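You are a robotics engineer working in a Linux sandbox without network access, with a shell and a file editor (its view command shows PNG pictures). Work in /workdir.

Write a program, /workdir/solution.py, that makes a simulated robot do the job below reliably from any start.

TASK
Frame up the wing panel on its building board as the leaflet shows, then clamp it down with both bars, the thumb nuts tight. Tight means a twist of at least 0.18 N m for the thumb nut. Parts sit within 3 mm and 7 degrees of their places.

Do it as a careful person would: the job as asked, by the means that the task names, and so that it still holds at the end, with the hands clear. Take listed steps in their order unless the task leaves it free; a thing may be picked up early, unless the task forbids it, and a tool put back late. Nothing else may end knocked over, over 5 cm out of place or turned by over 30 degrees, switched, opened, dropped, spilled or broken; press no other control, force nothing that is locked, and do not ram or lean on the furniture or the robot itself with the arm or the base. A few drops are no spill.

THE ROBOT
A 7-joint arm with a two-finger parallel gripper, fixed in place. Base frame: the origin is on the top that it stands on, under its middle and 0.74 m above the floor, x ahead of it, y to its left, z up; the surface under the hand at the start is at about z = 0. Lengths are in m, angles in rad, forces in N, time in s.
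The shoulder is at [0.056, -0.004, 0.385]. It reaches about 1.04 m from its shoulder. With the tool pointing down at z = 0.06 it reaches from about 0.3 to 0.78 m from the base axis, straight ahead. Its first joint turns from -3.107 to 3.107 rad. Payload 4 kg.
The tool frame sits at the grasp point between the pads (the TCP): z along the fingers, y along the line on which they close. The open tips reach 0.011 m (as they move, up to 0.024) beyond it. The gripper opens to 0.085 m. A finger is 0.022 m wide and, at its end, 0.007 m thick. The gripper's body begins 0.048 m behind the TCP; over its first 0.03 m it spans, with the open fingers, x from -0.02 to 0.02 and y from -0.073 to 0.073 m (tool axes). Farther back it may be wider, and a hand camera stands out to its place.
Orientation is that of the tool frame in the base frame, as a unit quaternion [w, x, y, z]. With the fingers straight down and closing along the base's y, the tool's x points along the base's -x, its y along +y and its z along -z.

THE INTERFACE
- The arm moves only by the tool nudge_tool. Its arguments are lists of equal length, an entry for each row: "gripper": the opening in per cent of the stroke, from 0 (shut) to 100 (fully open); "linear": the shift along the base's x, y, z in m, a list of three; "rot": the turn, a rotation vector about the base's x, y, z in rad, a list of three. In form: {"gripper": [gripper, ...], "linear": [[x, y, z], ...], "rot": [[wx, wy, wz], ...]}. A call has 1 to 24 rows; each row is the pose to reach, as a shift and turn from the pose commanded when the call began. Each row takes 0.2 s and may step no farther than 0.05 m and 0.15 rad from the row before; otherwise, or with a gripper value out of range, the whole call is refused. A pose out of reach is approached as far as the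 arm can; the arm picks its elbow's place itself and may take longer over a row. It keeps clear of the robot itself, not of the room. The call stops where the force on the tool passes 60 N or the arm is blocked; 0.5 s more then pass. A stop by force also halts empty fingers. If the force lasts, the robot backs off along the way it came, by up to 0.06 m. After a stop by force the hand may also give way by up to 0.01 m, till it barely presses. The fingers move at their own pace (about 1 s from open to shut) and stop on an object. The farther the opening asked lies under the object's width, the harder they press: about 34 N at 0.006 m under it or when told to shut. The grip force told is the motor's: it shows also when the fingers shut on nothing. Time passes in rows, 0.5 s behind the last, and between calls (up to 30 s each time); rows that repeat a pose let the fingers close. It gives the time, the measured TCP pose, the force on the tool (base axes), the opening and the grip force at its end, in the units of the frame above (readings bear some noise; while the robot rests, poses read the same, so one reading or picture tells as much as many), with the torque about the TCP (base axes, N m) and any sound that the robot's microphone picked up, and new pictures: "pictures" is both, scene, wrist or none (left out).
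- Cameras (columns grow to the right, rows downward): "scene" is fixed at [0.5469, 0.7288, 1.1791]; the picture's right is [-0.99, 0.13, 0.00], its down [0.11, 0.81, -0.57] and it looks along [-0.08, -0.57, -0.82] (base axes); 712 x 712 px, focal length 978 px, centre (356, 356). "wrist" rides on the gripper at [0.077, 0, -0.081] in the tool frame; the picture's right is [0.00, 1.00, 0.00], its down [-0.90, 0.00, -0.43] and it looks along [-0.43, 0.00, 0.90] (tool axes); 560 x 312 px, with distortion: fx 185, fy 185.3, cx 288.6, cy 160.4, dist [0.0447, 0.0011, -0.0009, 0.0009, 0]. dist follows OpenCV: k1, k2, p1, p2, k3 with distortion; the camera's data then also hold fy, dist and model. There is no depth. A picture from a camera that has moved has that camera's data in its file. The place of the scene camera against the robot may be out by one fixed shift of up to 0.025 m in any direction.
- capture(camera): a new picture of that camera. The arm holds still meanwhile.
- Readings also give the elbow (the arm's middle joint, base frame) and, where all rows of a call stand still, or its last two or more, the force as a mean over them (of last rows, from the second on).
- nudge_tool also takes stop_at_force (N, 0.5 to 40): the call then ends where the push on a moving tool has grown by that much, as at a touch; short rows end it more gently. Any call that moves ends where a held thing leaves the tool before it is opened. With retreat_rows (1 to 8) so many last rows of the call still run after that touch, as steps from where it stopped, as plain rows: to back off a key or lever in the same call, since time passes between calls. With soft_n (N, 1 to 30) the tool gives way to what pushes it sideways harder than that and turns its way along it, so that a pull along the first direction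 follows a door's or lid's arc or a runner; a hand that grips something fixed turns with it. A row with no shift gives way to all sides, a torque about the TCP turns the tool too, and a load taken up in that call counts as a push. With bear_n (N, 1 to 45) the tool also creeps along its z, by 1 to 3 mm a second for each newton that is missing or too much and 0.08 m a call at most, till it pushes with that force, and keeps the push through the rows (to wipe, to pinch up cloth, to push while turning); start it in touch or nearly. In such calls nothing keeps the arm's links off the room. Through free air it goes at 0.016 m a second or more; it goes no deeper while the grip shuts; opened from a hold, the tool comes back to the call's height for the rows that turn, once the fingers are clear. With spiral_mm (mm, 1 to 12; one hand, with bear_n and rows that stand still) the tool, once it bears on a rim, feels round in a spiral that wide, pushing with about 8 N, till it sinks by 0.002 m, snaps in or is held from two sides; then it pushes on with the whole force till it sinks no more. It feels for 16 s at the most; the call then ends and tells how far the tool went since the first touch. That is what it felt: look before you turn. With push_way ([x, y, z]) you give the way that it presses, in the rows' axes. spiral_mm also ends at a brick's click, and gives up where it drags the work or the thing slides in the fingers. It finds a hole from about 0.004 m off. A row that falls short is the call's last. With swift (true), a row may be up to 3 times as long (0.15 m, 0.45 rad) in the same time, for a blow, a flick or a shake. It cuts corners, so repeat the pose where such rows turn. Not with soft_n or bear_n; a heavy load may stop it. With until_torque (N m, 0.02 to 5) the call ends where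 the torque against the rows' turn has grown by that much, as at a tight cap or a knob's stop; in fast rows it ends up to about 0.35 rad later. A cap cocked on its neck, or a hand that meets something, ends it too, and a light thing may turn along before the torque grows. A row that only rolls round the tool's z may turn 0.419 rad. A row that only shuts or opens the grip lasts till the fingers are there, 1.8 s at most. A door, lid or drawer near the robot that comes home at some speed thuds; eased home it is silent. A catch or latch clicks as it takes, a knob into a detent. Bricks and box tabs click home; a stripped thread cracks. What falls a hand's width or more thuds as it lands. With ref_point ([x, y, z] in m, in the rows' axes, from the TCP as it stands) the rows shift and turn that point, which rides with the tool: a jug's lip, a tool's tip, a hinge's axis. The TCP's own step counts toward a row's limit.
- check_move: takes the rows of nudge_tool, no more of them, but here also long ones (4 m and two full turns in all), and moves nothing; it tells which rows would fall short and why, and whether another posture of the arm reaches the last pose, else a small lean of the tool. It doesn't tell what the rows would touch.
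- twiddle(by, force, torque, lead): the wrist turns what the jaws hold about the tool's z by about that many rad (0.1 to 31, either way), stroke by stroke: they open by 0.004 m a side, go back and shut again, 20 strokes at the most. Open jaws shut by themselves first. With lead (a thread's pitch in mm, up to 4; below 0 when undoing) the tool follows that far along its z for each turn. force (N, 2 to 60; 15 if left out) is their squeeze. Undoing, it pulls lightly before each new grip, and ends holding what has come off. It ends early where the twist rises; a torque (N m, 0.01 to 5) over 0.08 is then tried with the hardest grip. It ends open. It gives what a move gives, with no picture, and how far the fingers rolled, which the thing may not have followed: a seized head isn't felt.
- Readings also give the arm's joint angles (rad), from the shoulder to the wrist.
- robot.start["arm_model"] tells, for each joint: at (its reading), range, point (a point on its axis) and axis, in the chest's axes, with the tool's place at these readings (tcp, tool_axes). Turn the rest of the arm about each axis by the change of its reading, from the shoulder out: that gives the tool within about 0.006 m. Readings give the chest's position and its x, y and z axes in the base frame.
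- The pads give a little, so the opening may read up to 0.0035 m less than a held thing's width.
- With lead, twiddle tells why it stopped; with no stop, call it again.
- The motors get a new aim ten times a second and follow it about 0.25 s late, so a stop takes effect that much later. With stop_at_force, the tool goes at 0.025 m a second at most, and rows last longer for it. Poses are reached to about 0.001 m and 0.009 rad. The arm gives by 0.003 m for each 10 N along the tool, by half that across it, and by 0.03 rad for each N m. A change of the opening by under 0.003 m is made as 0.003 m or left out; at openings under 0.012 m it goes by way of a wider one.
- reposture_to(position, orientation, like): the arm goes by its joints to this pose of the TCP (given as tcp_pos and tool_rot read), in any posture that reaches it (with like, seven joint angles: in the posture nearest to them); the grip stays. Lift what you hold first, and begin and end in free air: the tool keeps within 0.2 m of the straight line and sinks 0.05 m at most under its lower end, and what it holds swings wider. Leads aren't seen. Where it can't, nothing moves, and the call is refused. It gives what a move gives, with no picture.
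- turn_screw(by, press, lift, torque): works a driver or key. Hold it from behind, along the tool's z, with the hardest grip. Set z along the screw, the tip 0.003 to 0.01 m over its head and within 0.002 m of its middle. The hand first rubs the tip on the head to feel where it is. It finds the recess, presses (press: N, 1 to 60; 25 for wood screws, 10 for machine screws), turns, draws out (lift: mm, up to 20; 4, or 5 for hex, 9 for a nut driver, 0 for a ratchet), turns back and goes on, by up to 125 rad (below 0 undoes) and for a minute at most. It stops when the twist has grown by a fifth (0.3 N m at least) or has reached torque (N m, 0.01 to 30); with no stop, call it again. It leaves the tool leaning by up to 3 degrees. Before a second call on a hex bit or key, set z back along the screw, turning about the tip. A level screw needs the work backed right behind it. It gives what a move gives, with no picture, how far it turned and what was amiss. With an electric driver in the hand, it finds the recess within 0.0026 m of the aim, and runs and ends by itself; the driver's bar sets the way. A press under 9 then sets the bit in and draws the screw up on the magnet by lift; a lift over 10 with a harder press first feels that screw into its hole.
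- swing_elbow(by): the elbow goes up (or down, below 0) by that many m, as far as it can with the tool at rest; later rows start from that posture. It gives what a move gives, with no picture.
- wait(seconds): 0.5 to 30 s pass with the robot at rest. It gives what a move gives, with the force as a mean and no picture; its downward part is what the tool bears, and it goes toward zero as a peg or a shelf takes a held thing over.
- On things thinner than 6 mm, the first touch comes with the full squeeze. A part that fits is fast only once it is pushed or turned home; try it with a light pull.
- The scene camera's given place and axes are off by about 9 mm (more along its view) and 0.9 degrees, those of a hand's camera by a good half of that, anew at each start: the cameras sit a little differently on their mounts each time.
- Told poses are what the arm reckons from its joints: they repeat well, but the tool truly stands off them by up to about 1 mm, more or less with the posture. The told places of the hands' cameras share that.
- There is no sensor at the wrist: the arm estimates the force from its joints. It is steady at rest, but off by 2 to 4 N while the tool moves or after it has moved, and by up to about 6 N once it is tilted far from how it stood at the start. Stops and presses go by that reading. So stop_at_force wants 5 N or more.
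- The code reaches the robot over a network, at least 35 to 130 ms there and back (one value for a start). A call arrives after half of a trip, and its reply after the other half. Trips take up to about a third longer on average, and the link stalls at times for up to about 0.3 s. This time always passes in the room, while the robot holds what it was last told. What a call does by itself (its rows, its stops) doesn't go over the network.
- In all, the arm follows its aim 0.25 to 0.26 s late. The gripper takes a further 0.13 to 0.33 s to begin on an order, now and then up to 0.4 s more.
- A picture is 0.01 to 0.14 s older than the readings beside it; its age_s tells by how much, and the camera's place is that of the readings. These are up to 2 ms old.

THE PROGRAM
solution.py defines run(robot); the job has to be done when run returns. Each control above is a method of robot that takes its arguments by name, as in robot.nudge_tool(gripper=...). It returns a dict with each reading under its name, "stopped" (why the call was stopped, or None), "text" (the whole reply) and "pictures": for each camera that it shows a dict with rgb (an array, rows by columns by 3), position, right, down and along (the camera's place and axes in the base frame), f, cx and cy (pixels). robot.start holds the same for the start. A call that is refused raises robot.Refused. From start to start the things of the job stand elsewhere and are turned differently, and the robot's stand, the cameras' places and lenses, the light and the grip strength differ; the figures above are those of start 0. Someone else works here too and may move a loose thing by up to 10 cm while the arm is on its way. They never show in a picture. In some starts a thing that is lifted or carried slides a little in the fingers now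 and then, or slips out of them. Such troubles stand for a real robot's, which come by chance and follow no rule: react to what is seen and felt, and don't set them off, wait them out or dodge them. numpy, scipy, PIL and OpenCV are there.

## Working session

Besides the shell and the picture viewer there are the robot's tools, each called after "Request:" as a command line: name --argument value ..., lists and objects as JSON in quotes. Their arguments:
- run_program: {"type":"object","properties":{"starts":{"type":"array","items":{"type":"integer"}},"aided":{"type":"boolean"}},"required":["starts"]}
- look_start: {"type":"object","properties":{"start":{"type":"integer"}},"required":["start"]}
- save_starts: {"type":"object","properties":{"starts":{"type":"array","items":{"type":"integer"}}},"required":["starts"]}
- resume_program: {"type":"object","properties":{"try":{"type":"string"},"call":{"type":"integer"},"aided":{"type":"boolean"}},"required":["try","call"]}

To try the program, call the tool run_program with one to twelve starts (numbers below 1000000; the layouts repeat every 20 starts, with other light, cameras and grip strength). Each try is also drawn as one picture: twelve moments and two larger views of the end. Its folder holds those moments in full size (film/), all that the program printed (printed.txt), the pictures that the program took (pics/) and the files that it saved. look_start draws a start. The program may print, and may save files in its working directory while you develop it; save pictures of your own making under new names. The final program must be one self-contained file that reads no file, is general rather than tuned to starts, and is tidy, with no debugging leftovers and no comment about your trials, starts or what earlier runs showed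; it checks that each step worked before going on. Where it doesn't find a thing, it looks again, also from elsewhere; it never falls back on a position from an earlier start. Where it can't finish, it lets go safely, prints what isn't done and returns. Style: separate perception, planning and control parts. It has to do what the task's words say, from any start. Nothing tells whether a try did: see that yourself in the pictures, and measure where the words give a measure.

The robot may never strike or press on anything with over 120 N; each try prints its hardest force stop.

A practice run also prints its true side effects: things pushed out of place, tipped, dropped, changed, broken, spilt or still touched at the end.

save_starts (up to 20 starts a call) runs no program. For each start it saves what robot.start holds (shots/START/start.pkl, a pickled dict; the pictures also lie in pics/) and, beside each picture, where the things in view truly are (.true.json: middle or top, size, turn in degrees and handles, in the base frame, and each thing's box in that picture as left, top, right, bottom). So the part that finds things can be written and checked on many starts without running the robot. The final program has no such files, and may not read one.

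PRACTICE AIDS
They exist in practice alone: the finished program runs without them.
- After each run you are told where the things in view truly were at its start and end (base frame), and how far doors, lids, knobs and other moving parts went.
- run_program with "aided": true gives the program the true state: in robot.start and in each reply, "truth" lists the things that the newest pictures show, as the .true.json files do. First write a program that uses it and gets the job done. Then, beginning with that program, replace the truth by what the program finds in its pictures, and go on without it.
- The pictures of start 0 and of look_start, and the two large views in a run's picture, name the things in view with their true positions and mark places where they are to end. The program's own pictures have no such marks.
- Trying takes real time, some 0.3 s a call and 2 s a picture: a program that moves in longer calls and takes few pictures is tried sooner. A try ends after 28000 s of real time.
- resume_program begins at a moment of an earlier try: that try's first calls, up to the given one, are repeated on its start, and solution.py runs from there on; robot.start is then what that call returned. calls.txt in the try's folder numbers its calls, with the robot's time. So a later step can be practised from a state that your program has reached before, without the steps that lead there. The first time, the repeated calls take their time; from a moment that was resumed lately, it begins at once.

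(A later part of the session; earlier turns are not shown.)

```bash
cd /workdir; cat runs/014_start0/log.txt | head -150; echo ------; cat runs/014_start9/log.txt | head -150
```

```text
found 19 leaflet [274. 126.] board [-0.81    0.4461  0.6766  0.0072  0.0138 -0.0029]
0 main spar call 67 t 111.4
   grasp [ -4.3677 172.9728  19.8115] (array([ 0. , -0. , 18.1]), np.float64(-180.0), array([ 1.2155,  0.0492, -0.    ]), np.float64(0.01))
   fit pick #29 1.00 51 [-0.1808 -0.1548 -0.017  -0.0546  0.0025 -0.2107] true-est [0.2484 0.6818 0.2086] yaw 0.2 tilt 0.0
   settled [-0.1292 -0.3104  0.3716  0.0721  0.1647 -0.0254] [-0.545  0.941 -0.457  1.841  0.798  0.534  0.33 ]
   touch [0.0358 0.1343 0.3741] [-1.7 -2.2 -1.1]  call 72
   fit held #30 0.89 16 [ 0.0087  0.1321 -1.425  -0.0026 -0.342  -0.0328] true-est [-0.3808  0.598   1.883 ] yaw 0.0 tilt 0.0
   settled [ 0.1557  0.1842 -0.0806  0.1216  0.2257 -0.0194] [ 0.003  0.75  -0.087  2.34   0.897  0.07  -0.178]
   touch [-0.066   0.5471  0.638 ] [ 0.7 -0.9  1.4]  call 77
   fit locate #33 0.94 136 [ 1.0826 -0.5548  0.6407 -1.9381  0.2855 -0.0131] true-est [-1.255   0.6843  0.7258] yaw 0.0 tilt 0.0
   misfit 2.5 1.8 [ 0.955   0.0684 -0.7258 -1.7095  0.4695 -0.0285] | seat true-est [-0.3     0.7527 -0.    ] yaw 0.0 tilt 0.0
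   grasp [ -3.045  -20.9316  25.2742] (array([ 0. , -0. , 18.1]), np.float64(180.0), array([-1.7094,  0.4699,  0.    ]), np.float64(0.014))
   fit pick #34 0.94 58 [-0.1076  0.0548 -0.0123 -0.0319  0.0044  0.0482] true-est [-1.1474  0.6299  0.7388] yaw -0.0 tilt 0.0
   settled [-0.1234  0.5681  0.0732  0.0943 -0.0387  0.0373] [ 0.01   0.77  -0.037  2.32  -0.031  0.066  0.782]
   touch [-0.1643  0.2637  0.0665] [ 0.  -0.5 -0.5]  call 91
   fit held #35 0.94 16 [ 0.0024  0.0538 -0.7123 -0.0029 -0.1988 -0.0169] true-est [-1.6801  0.8205  1.7603] yaw -0.1 tilt 0.0
   settled [-0.0735  0.1343 -0.1604 -0.1853 -0.1201  0.1021] [ 0.065  0.75  -0.005  2.332 -0.024  0.061  0.742]
   touch [0.0751 0.5675 0.5444] [-1.1 -0.1  0.3]  call 96
   fit locate #38 0.97 139 [ 1.1048 -0.1991  0.2571 -1.72    0.4942 -0.0852] true-est [-2.9337  0.4419  1.1956] yaw -0.0 tilt 0.0
   misfit 2.8 1.9 [ 1.2194  0.3109 -1.1956 -1.9044  0.3712  0.0163] | seat true-est [-1.7142  0.7527 -0.    ] yaw 0.0 tilt 0.0
   grasp [ -2.7806 -20.6891  24.8044] (array([ 0. , -0. , 18.1]), np.float64(-180.0), array([-1.9044,  0.371 ,  0.    ]), np.float64(0.014))
   fit pick #39 0.94 58 [-0.1243 -0.314  -0.0115 -0.0283  0.0062  0.0183] true-est [-2.8094  0.7561  1.1958] yaw -0.0 tilt 0.0
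   settled [ 0.3329 -0.7709 -0.9657 -0.0369 -0.4289 -0.0143] [ 0.023  0.775 -0.026  2.313 -0.091  0.077  0.833]
   touch [0.1908 0.899  0.5238] [ 0.7 -0.7 -1.2]  call 110
   fit held #40 0.94 17 [ 0.0034  0.075  -0.8943 -0.0028 -0.218  -0.0193] true-est [-1.989   0.2238  2.5087] yaw 0.0 tilt 0.0
   settled [ 0.0659 -0.5481  0.5902 -0.1589  0.2214 -0.0063] [ 0.065  0.745 -0.005  2.339 -0.08   0.056  0.798]
   touch [ 0.0728 -0.1144  1.2956] [-1.3 -2.   1.9]  call 116
   fit locate #43 0.96 130 [ 2.0616  0.0483  0.4634 -1.9753 -0.2026  0.1055] true-est [-3.1118  0.0584  0.2433] yaw -0.1 tilt 0.0
   misfit 2.2 1.8 [ 2.1047 -0.0128 -0.2433 -1.8153 -0.1139  0.102 ] | seat true-est [-1.0071  0.0456 -0.    ] yaw 0.0 tilt 0.0
   grasp [ -1.8953 -21.0128  25.7567] (array([ 0. , -0. , 18.1]), np.float64(-180.0), array([-1.8152, -0.1156,  0.    ]), np.float64(0.014))
   fit pick #44 0.95 56 [-0.1199 -0.2921 -0.011  -0.0295  0.002  -0.131 ] true-est [-2.9924  0.3509  0.2453] yaw 0.0 tilt 0.0
   settled [ 0.7619  0.0172  0.1824  0.0429 -0.132  -0.0619] [ 0.033  0.768 -0.014  2.314 -0.15   0.086  0.89 ]
   touch [0.8025 0.3133 0.6721] [-0.2  0.6 -1. ]  call 129
   fit held #45 0.95 18 [ 0.0002 -0.0028 -0.1703 -0.0026 -0.049  -0.0005] true-est [-2.982   0.628   0.4273] yaw -0.0 tilt 0.0
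   settled [ 0.2866 -0.1967 -0.2311 -0.0959  0.2399  0.0124] [ 0.07   0.749  0.003  2.34  -0.138  0.049  0.855]
   touch [0.5067 0.0229 3.3717] [-1.  -1.5 -1.3] stop call 134
   rub [ -2.0386 -21.0455  45.8201] [-2.2 -3.6  8.7]
   fit locate #48 0.97 142 [ 1.1832 -0.0457 -1.8569 -1.674   0.3049 -0.0396] true-est [-3.2611  0.1353  0.9848] yaw 0.1 tilt 0.0
   misfit 3.5 1.7 [ 2.254  -0.0896 -0.9848 -1.6628  0.5013 -0.1282] | seat true-est [-1.0071  0.0456 -0.    ] yaw 0.0 tilt 0.0
   grasp [ -1.746  -21.0896  25.0152] (array([ 0. , -0. , 18.1]), np.float64(180.0), array([-1.6622,  0.5031,  0.    ]), np.float64(0.014))
   fit pick #49 0.97 58 [-0.1055  0.0306 -0.0125 -0.0345  0.0038  0.0189] true-est [-3.1556  0.1048  0.9973] yaw 0.1 tilt 0.0
   settled [-0.4459  0.0839 -0.5676  0.1578 -0.1172 -0.0886] [ 0.024  0.771 -0.021  2.321 -0.176  0.063  0.918]
   touch [-0.4038 -0.1657 -0.1747] [ 0.3 -0.9  0.5]  call 148
   fit held #50 0.94 16 [ 0.0003  0.0057 -0.2571 -0.0027 -0.0738 -0.0037] true-est [-2.7096  0.97    1.4602] yaw 0.2 tilt 0.0
   settled [-0.2093 -0.326  -0.5582 -0.0337  0.0652 -0.2464] [ 0.079  0.752  0.007  2.335 -0.168  0.052  0.876]
   touch [-0.626  -0.0348  2.5449] [-1.1  0.1  6.6]  call 153
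   fit locate #53 0.95 138 [ 1.551  -0.0097  0.1707 -1.9076  1.037   0.2312] true-est [-4.7401  0.1131  1.2868] yaw 0.1 tilt 1.0
   misfit 4.5 2.2 [ 0.9046 -0.0674  0.7132 -1.9369  1.1069 -0.1182] | seat true-est [-3.8355  0.0456  2.    ] yaw 0.0 tilt 1.0
   grasp [ -3.0954 -21.0674  26.7132] (array([ 0. , -0. , 18.1]), np.float64(180.0), array([-1.9358,  1.1089,  0.    ]), np.float64(0.014))
   fit pick #54 0.92 58 [-0.0673  0.1315 -0.0116 -0.0403 -0.0028 -0.0884] true-est [-4.6729 -0.0181  1.3016] yaw 0.2 tilt 1.0
   settled [ 0.1207 -0.4362 -0.556  -0.0818  0.1225  0.006 ] [-0.005  0.768 -0.042  2.325 -0.208  0.061  0.965]
   touch [ 0.0196  0.048  -0.4698] [-0.5 -0.5  1. ]  call 164
   ! nudge_tool stopped in row 5: the held thing left the tool; the commanded pose is now the measured one 
   fit locate #57 0.93 94 [  2.481   -3.1743 -14.5024  -1.5483  -1.4484   0.4119] true-est [-7.4736 -0.4855 -3.7034] yaw -0.2 tilt 0.0
   misfit 14.2 2.3 [ 2.2239 -3.7115  8.7034 -1.7753 -1.4735  0.1717] | seat true-est [-5.2497 -4.197   5.    ] yaw 0.0 tilt 0.0
   grasp [ -1.7761 -24.7115  34.7034] (array([ 0. , -0. , 18.1]), np.float64(-180.0), array([-1.773 , -1.4762,  0.    ]), np.float64(0.014))
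   fit pick #58 0.78 56 [-0.0535 -0.3234 -0.0066 -0.017   0.0025 -0.1534] true-est [-7.4211 -0.1619 -3.7055] yaw -0.0 tilt 0.0
   settled [-0.1533  0.0405  0.4466  0.0191  0.0995 -0.1134] [ 0.099  0.738  0.037  2.306 -0.237  0.14   0.949]
   touch [-0.2348  0.1072 -0.1684] [ 0.3 -1.5 -1.9]  call 179
   fit held #59 0.88 15 [ 0.0053  0.1056 -1.169  -0.003  -0.2721 -0.0249] true-est [-7.5351  1.0724 -1.6123] yaw 0.3 tilt 2.0
   settled [-0.015  -0.1523 -0.4922 -0.2015  0.0592 -0.2672] [ 0.073  0.749  0.007  2.337 -0.223  0.052  0.937]
   touch [0.1334 0.2788 6.1101] [-0.1  0.8  0. ] stop call 185
   rub [ -4.2229 -20.828   49.4177] [-0.4  0.8  7.4]
   fit locate #62 0.88 123 [ 3.2571 -0.3297 -3.2566 -1.5968  0.8531  0.235 ] true-est [-10.5717   0.8398   1.2536] yaw 0.0 tilt 1.0
   misfit 5.2 1.9 [ 3.2006 -0.087   0.7464 -1.6455  0.9769 -0.0295] | seat true-est [-7.3711  0.7527  2.    ] yaw 0.0 tilt 1.0
   grasp [ -0.7994 -21.087   26.7464] (array([ 0. , -0. , 18.1]), np.float64(180.0), array([-1.6453,  0.9774,  0.    ]), np.float64(0.014))
   fit pick #63 0.95 57 [-0.108  -0.1141 -0.013  -0.0369 -0.0004 -0.0939] true-est [-10.4635   0.9541   1.2615] yaw 0.1 tilt 1.0
   settled [-0.4198  0.0964 -0.2016  0.134   0.2813 -0.2307] [ 0.     0.766 -0.037  2.337 -0.246  0.044  0.998]
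   touch [-0.4941  0.8316 -0.212 ] [ 0.9 -1.3 -1.1]  call 198
   fit held #64 0.94 17 [ 0.0005 -0.0704  0.4242 -0.0029  0.0696  0.0136] true-est [-10.951    0.747    0.5489] yaw 0.3 tilt 0.0
   settled [ 0.6346 -0.3265 -0.6503 -0.0583 -0.1536 -0.3351] [ 0.093  0.756  0.023  2.332 -0.237  0.059  0.939]
   touch [-0.6272  0.388   3.0496] [ 0.3 -0.4 -0.1] stop call 206
   rub [ -5.1393 -20.4717  44.3177] [-0.3 -1.3  9.4]
   fit locate #67 0.87 122 [ 2.9813  0.0562  0.7282 -1.5652  0.6422 -0.0167] true-est [-13.892    0.2814   0.3531] yaw -0.0 tilt 1.0
   misfit 6.0 2.1 [ 2.2783  0.4713  1.6469 -1.721   1.147   0.0178] | seat true-est [-11.6137   0.7527   2.    ] yaw 0.0 tilt 1.0
Traceback (most recent call last):
  File "solution.py", line 1441, in run
    DEV(B,first)
    ~~~^^^^^^^^^
  File "solution.py", line 1448, in DEV
    def DEV(B,first): B.build(SEATS[first:15])
                      ~~~~~~~^^^^^^^^^^^^^^^^^
  File "solution.py", line 1283, in build
    self.install(seat)
    ~~~~~~~~~~~~^^^^^^
  File "solution.py", line 1420, in install
    i=SEATS.index(seat); STATE['tag']=i; dump(B,'state%d.pkl'%i); say(i,seat.kind.name,'call',STATE.get('n'),'t',s.arm.reading['time_s']); f(s,seat)
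                                                                                                                                           ~^^^^^^^^
  File "solution.py", line 1307, in install
    raise Trouble(f"the {seat.kind.name} would not go home")
<run_path>.Trouble: the main spar would not go home

------
found 20 leaflet [290. 216.] board [-0.1615  0.5178  0.8033  0.0183  0.0096 -0.0496]
0 main spar call 67 t 115.3
   grasp [ -3.9561 172.9298  19.8636] (array([ 0. , -0. , 18.1]), np.float64(-180.0), array([-0.12  ,  0.0387,  0.    ]), np.float64(0.01))
   fit pick #29 0.82 74 [-0.021   0.2442 -0.0057  0.0076 -0.0114 -0.1025] true-est [-0.3226  0.326   0.1426] yaw 0.0 tilt 0.0
   settled [ 0.2205 -0.1441 -0.1217  0.0887 -0.0218  0.2453] [-1.314  0.983 -0.539  1.778  0.824  0.621  0.279]
   touch [-0.3601 -0.3023 -0.1235] [ 0.  -1.2 -0.7]  call 74
   fit held #30 0.74 25 [ 0.0004  0.1191 -0.288  -0.0041 -0.0596 -0.0065] true-est [-0.5146  0.0756  1.0644] yaw 0.3 tilt 0.0
   settled [ 0.1968 -0.2317 -0.0647 -0.1328 -0.0553 -0.255 ] [-0.824  0.782 -0.264  2.258  1.     0.218 -0.358]
   touch [-0.1104  0.3981  1.6361] [-0.3 -0.9  5.3]  call 79
   fit locate #33 0.81 168 [-1.4606  0.0113  0.0142 -0.2385 -0.1066  0.1096] true-est [1.3638 0.1281 0.3439] yaw 0.0 tilt 0.0
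   misfit 1.9 0.4 [-1.6638  0.3719 -0.3439 -0.3644  0.1845 -0.0283] | seat true-est [-0.3  0.5 -0. ] yaw 0.0 tilt 0.0
1 rear spar call 86 t 146.8
   grasp [ -4.1027 194.1565  17.5521] (array([ 0. , -0. , 19.6]), np.float64(-180.0), array([ 4.3369, -0.2683,  0.    ]), np.float64(0.014))
   fit pick #34 0.74 64 [ 0.0258  1.0251  0.014  -0.0042  0.012  -0.1058] true-est [-0.2207  0.3223  0.3563] yaw -0.0 tilt 0.0
   settled [ 0.7574 -0.1289  0.0584  0.0301 -0.1857 -0.0305] [-0.922  0.888  0.063  1.803  0.007  0.393  0.955]
   touch [-0.9192 -0.0388 -0.0027] [-0.1 -0.8 -0.1]  call 94
   ! nudge_tool stopped in row 5: the held thing left the tool; the commanded pose is now the measured one 
   fit locate #37 0.16 21 [ 2.1143 -1.4025  1.1852 -0.2189 -1.3932 -2.1237] true-est [ -0.8405  69.3033 -63.2289] yaw 0.1 tilt 90.0
   SEARCH [array([ -5.9807, 187.031 ,  16.0816,   1.5752,  93.1898, 152.4048])]
   misfit 421.1 178.6 [ -1.9807 158.031   -7.4184   1.5752  93.1898 152.4048] | seat true-est [ -0.3 158.5  -5.5] yaw -2.0 tilt 90.0
   grasp [ -5.9807 187.031   16.0816] None
Traceback (most recent call last):
  File "solution.py", line 1441, in run
    DEV(B,first)
    ~~~^^^^^^^^^
  File "solution.py", line 1448, in DEV
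    def DEV(B,first): B.build(SEATS[first:15])
                      ~~~~~~~^^^^^^^^^^^^^^^^^
  File "solution.py", line 1283, in build
    self.install(seat)
    ~~~~~~~~~~~~^^^^^^
  File "solution.py", line 1420, in install
    i=SEATS.index(seat); STATE['tag']=i; dump(B,'state%d.pkl'%i); say(i,seat.kind.name,'call',STATE.get('n'),'t',s.arm.reading['time_s']); f(s,seat)
                                                                                                                                           ~^^^^^^^^
  File "solution.py", line 1298, in install
    self.bring(part, seat)
    ~~~~~~~~~~^^^^^^^^^^^^
  File "solution.py", line 1357, in bring
    grip, goal = self.pick(part, goals)
                 ~~~~~~~~~^^^^^^^^^^^^^
  File "solution.py", line 1321, in pick
    raise Trouble(f"the {kind.name} cannot be taken from where it lies")
<run_path>.Trouble: the rear spar cannot be taken from where it lies
```

```bash
cd /workdir; wc -l src/*; cat src/a_geometry.py src/b_kit.py
```

```text
  162 src/a_geometry.py
  162 src/b_kit.py
  488 src/c_perception.py
  176 src/d_planning.py
  135 src/e_control.py
  145 src/f_lookout.py
  102 src/g_builder.py
 1370 total
"""Frames up the wing panel on its building board, then clamps it with two bars and thumb nuts.

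Poses are 4x4 matrices in the board frame: x along the span toward the tip, y toward the trailing
edge, z up from the table. Outlines and sizes of the kit are written in millimetres.
"""
import contextlib
import functools
import itertools
from collections import namedtuple
from dataclasses import dataclass

import cv2
import numpy as np
from numpy.linalg import inv, norm
from scipy import ndimage
from scipy.optimize import least_squares
from scipy.spatial import ConvexHull
from scipy.spatial.transform import Rotation

MM = 0.001
DEG = np.pi / 180
X, Y, Z = np.eye(3)


class Trouble(Exception):
    """A step could not be done."""


# ======================================================================================
# Geometry
# ======================================================================================

def pose(shift=(0, 0, 0), turn=(0, 0, 0)):
    matrix = np.eye(4)
    matrix[:3, :3] = cv2.Rodrigues(np.array(turn, float))[0]
    matrix[:3, 3] = shift
    return matrix


def pose_from_axes(position, axes):
    left, _, right = np.linalg.svd(np.array(axes, float).T)
    matrix = pose(position)
    matrix[:3, :3] = left @ right
    return matrix


def turn_of(matrix):
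    return Rotation.from_matrix(matrix[:3, :3]).as_rotvec()


def twist_of(matrix):
    return np.r_[matrix[:3, 3], turn_of(matrix)]


def twisted(twist):
    return pose(twist[:3], twist[3:])


def apply(matrix, points):
    return np.asarray(points) @ matrix[:3, :3].T + matrix[:3, 3]


def raised(matrix, height):
    return pose(height * Z) @ matrix


def moved_to(matrix, position):
    return pose(position - matrix[:3, 3]) @ matrix


def unit(vectors):
    return vectors / (norm(vectors, axis=-1, keepdims=True) + 1e-12)


def wrapped(angle):
    return (angle + np.pi) % (2 * np.pi) - np.pi


def heading_of(vector):
    return np.arctan2(vector[1], vector[0])


def direction(heading):
    return np.array([np.cos(heading), np.sin(heading), 0])


def tool_pose(position, heading, tilt=(0, 0, 0)):
    """The tool pointing down with its camera on the side of the heading, and then tilted."""
    return pose(position, tilt) @ pose(turn=heading * Z) @ pose(turn=np.pi * X)


def heading_and_tilt(tool):
    tilt = unit(np.cross(-Z, tool[:3, 2])) * np.arccos(np.clip(-tool[2, 2], -1, 1))
    return heading_of((pose(turn=-tilt) @ tool)[:3, 0]), tilt


class Prism:
    """A convex outline across one axis, drawn out along that axis from low to high."""

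    def __init__(self, axis, low, high, outline):
        outline = np.array(outline, float)
        outline = outline[ConvexHull(outline).vertices] * MM
        lower, upper = (np.insert(outline, axis, level * MM, axis=1) for level in (low, high))
        step = np.roll(outline, -1, axis=0) - outline
        sides = np.insert(unit(step[:, ::-1] * (1, -1)), axis, 0, axis=1)
        cap = np.eye(3)[axis]
        self.corners = np.vstack([lower, upper])
        self.normals = np.vstack([sides, -cap, cap])
        self.levels = (self.corners @ self.normals.T).max(axis=0)
        self.edges = []
        for i, side in enumerate(sides):
            j = (i + 1) % len(sides)
            self.edges += [(lower[i], lower[j], side, -cap), (upper[i], upper[j], side, cap),
                           (lower[j], upper[j], side, sides[j])]


def box(xs, ys, zs):
    return Prism(2, *zs, list(itertools.product(xs, ys)))


def cylinder(x, y, diameter, zs, sides=8):
    angles = (np.arange(sides) + 0.5) * 2 * np.pi / sides
    return Prism(2, *zs, (x, y) + diameter / 2 * np.c_[np.cos(angles), np.sin(angles)])


class Solids:
    """Placed prisms, stacked so that rays and gaps are worked out for all of them at once."""

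    def __init__(self, placed):
        corners = max(len(prism.corners) for prism, _ in placed)
        faces = max(len(prism.levels) for prism, _ in placed)
        self.corners = np.array([np.resize(apply(at, prism.corners), (corners, 3))
                                 for prism, at in placed])
        self.normals = np.array([np.resize(prism.normals @ at[:3, :3].T, (faces, 3))
                                 for prism, at in placed])
        self.levels = (self.corners @ self.normals.transpose(0, 2, 1)).max(axis=1)

    def entry(self, origin, rays, grow=0.0):
        """Where each ray enters each solid, as a share of the ray; infinite if it misses."""
        rate = self.normals @ rays.T
        rate[np.abs(rate) < 1e-12] = 1e-12
        share = (self.levels + grow - self.normals @ origin)[..., None] / rate
        enter = np.where(rate < 0, share, 0).max(axis=1)
        leave = np.where(rate > 0, share, np.inf).min(axis=1)
        return np.where(enter < leave, enter, np.inf)

    def gap(self, prisms, at):
        """A lower bound for the distance from these solids to the prisms placed at a pose."""
        gaps = []
        for prism in prisms:
            corners = apply(at, prism.corners)
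            normals = prism.normals @ at[:3, :3].T
            ours = ((self.normals @ corners.T).min(axis=2) - self.levels).max(axis=1)
            theirs = (self.corners @ normals.T).min(axis=1) - (corners @ normals.T).max(axis=0)
            gaps.append(np.maximum(ours, theirs.max(axis=1)).min())
        return min(gaps)


def placed(prisms, at=np.eye(4)):
    return [(prism, at) for prism in prisms]



# ======================================================================================
# The kit, the workplace and the hand
# ======================================================================================

class Kind:
    """A kind of part. Its frame is at its middle, with the axes that it has on the board.

    colour names the paint that shows it best and gives the range of its redness. along is its long
    axis. hold tells where on that axis, and how high, the fingertips take it. symmetries are the
    turns that leave it as it is.
    """

    def __init__(self, name, prisms, colour, along, hold, symmetries=()):
        self.name, self.prisms = name, prisms
        self.paint, *self.redness = colour
        self.along, self.across = along, 1 - along
        self.hold = (hold[0] * np.eye(3)[along] + hold[1] * Z) * MM
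        self.symmetries = [pose()] + [pose(turn=turn) for turn in symmetries]
        self.corners = np.vstack([prism.corners for prism in prisms])
        self.size = np.ptp(self.corners, axis=0)
        self.length, self.width, self.height = self.size[[along, 1 - along, 2]]
        self.ends = np.outer((-0.5, 0.5), self.length * np.eye(3)[along])
        samples = []
        for start, end, face, other_face in (edge for prism in prisms for edge in prism.edges):
            count = int(np.clip(norm(end - start) / (3 * MM), 2, 40))
            samples += [(start + (end - start) * share, unit(end - start), face, other_face)
                        for share in (np.arange(count) + 1) / (count + 1)]
        self.points, self.tangents, self.faces, self.other_faces = np.swapaxes(samples, 0, 1)


@dataclass(eq=False)
class Part:
    kind: Kind
    pose: np.ndarray

    @property
    def middle(self):
        return self.pose[:3, 3]

    @property
    def solids(self):
        return placed(self.kind.prisms, self.pose)

    def covers(self, point):
        """Whether a point lies in the part, or over or under it."""
        level = np.r_[point[:2], self.middle[2]]
        return (np.abs(apply(inv(self.pose), level)) < self.kind.size / 2 + 5 * MM).all()


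def solids_of(parts):
    return [solid for part in parts for solid in part.solids]


def spar_prisms(height):
    floor = -height / 2
    return [box((-193, 164), (-1.5, 1.5), (floor, -floor)),
            box((164, 193), (-1.5, 1.5), (floor, floor + 4)),
            box((170.5, 180.5), (-1.5, 1.5), (floor + 4, floor + 11))]


def strip_prisms(*section):
    return [Prism(0, -177, 177, section)]


LIGHT_WOOD, DARK_WOOD = ("warm", 0.1, 0.54), ("warm", 0.54, 0.73)
RED, GOLD, GREEN = ("warm", 0.73, 1.2), ("warm", 0.0, 0.54), ("green", -np.inf, np.inf)
HALF_TURNS = np.pi * np.eye(3)
RIB_PRISMS = [Prism(0, -1.5, 1.5, [
    (-51, -9.5), (51, -9.5), (51, -2), (34, 2.5), (19, 5.8), (3, 8.5), (-11, 9.5), (-21, 9.5),
    (-30, 8.6), (-38, 6.8), (-45, 4.3), (-51, 1)])]
TIP_PRISMS = [Prism(2, -5, 5, [
    (-18.5, 56), (-18.5, -56), (-2.3, -53.9), (9.5, -44.4), (16.4, -29.2), (18.6, -7.8),
    (17.6, 18.3), (11.5, 38.6), (-0.1, 50.9)])]

MAIN_SPAR = Kind("main spar", spar_prisms(16), DARK_WOOD, 0, (0, -6))
REAR_SPAR = Kind("rear spar", spar_prisms(11), LIGHT_WOOD, 0, (0, -4.5))
TRAILING_EDGE = Kind("trailing edge", strip_prisms((-11, -3.5), (11, -3.5), (11, -2), (-11, 3.5)),
                     LIGHT_WOOD, 0, (0, -5.5))
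LEADING_EDGE = Kind("leading edge", strip_prisms((3, -5.25), (3, 5.25), (0, 4.5), (-2.3, 2),
                                                 (-3, -1), (-3, -5.25)), LIGHT_WOOD, 0, (4, -6))
STRINGER = Kind("top stringer", [box((-177, 177), (-2.5, 2.5), (-3.5, 3.5))], RED, 0, (4, -5.5),
                HALF_TURNS)
ROOT_RIB = Kind("root rib", RIB_PRISMS, DARK_WOOD, 1, (4, -3))
WING_RIB = Kind("wing rib", RIB_PRISMS, LIGHT_WOOD, 1, (4, -3))
TIP_BLOCK = Kind("tip block", TIP_PRISMS, LIGHT_WOOD, 1, (16, 0))
BAR = Kind("bar", [box((-7, 7), (-86, 86), (-4, 4))], GREEN, 1, (0, -2), HALF_TURNS)
NUT = Kind("thumb nut", [cylinder(0, 0, 26, (-3.5, 6.5), sides=16), cylinder(0, 0, 14, (-6.5, -3.5))],
           GOLD, 1, (0, -2), [np.pi * Z])

RIB_STATIONS = np.arange(-187, 156, 38)
POST_STATIONS = (-130, 98)
PIN_Y, STUD_Y, STUD_TOP = -69, 85, 57

# The leaflet's steps, in their order: what goes in, and where its middle ends.
SEATS = [Part(kind, pose(np.array(middle) * MM)) for kind, middle in [
    (MAIN_SPAR, (-4, -21, 26)),
    (REAR_SPAR, (-4, 29, 23.5)),
    (TRAILING_EDGE, (-20, 62.2, 21.5)),
    *((ROOT_RIB, (x, 0, 27.5)) for x in RIB_STATIONS[:2]),
    *((WING_RIB, (x, 0, 27.5)) for x in RIB_STATIONS[2:]),
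    (LEADING_EDGE, (-20, -54, 23.25)),
    (STRINGER, (-20, 0, 32.5)),
    (TIP_BLOCK, (179, 2.9, 27)),
    *((BAR, (x, 8, 41)) for x in POST_STATIONS),
    *((NUT, (x, STUD_Y, 51.5)) for x in POST_STATIONS)]]

BOARD_X, BOARD_Y, BOARD_TOP, BOARD_RIM = (-207, 208), (-84, 99), 12, 4
# Lines printed on the plan, as (place, width).
RIB_LINES = [(x, 3) for x in RIB_STATIONS]
SPAN_LINES = [(-54, 6), (-21, 3), (0, 5), (29, 3), (62.2, 22)]
JIG_BLOCKS = [box((-205, -197.3), (-60, 75), (12, 25)),
              *(box((x - 4, x + 4), (-62.7, 78.6), (12, 23)) for x in POST_STATIONS),
              *(box((x, x + 8), (y - 5, y + 5), (12, 25))
                for x, y in ((157.3, -54), (157.3, 62), (189.3, -21), (189.3, 29)))]
POSTS = [cylinder(x, y, diameter, zs) for x in POST_STATIONS
         for y, top in ((PIN_Y, 50), (STUD_Y, STUD_TOP))
         for diameter, zs in ((12, (12, 37)), (6.5, (37, top)))]
BOARD = placed([box(BOARD_X, BOARD_Y, (0, BOARD_TOP)), *JIG_BLOCKS, *POSTS])
# What is as brown as the parts: the board's rim and the lines for the root ribs.
BROWN_PATCHES = placed([
    *(box((x, x + way * BOARD_RIM), BOARD_Y, (0, BOARD_TOP)) for x, way in zip(BOARD_X, (1, -1))),
    *(box(BOARD_X, (y, y + way * BOARD_RIM), (0, BOARD_TOP)) for y, way in zip(BOARD_Y, (1, -1))),
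    *(box((x - 1.5, x + 1.5), (-51, 51), (BOARD_TOP - 0.1, BOARD_TOP)) for x in RIB_STATIONS[:2])])
TABLE = placed([box((-2000, 2000), (-2000, 2000), (-50, 0))])

STROKE, FINGER_WIDTH = 85 * MM, 22 * MM
WRIST = np.array([0, 0, -309.5]) * MM
EYE = np.array([77, 0, -81]) * MM
HAND_BODY = [box((-42, 42), (-45, 45), (-320, -75)), box((-62, -30), (-22, 22), (-100, -55)),
             box((40, 102), (-25, 25), (-120, -68)), box((0, 82), (-47, 47), (-165, -112))]
ROBOT_STAND = [box((-100, 122), (-132, 222), (55, 102)), cylinder(0, 50, 190, (0, 55)),
               cylinder(60, 0, 110, (100, 440)), cylinder(-60, 170, 90, (100, 1200))]


def backdrop(foot, end):
    """The leaflet's stand, from the line of its foot to its end, and the wall behind it."""
    stand = Prism(0, -900, 0, [(0, 0), (100, 285), (200, 0), (200, 285)])
    return placed([stand, box((-1500, 1500), (135, 400), (0, 1500))], pose((end, foot, 0)))


def tip_reach(opening):
    """How far the fingertips reach beyond the TCP."""
    link = 57 * MM
    return np.sqrt(link ** 2 - (opening / 2 - 5 * MM) ** 2) - 32.8 * MM


@functools.lru_cache(maxsize=None)
def finger_prisms(opening):
    inner, tip = opening / 2 / MM, tip_reach(opening) / MM
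    prisms = []
    for side in (1, -1):
        outlines = (
            (11, itertools.product((inner, inner + 7), (tip - 38, tip))),
            (7, itertools.product((inner + 7, inner + 13), (tip - 44, tip - 6))),
            (17, [(inner + 2.5, tip - 35), (inner + 14, tip - 35), (20, -90), (6, -90)]),
            (12, [(inner + 12, tip - 44), (inner + 30, tip - 42), (inner + 33, tip - 50),
                  (max(66, inner + 30), -66), (30, -90)]))
        prisms += [Prism(0, -half, half, np.array(list(outline)) * (side, 1))
                   for half, outline in outlines]
    return prisms
```

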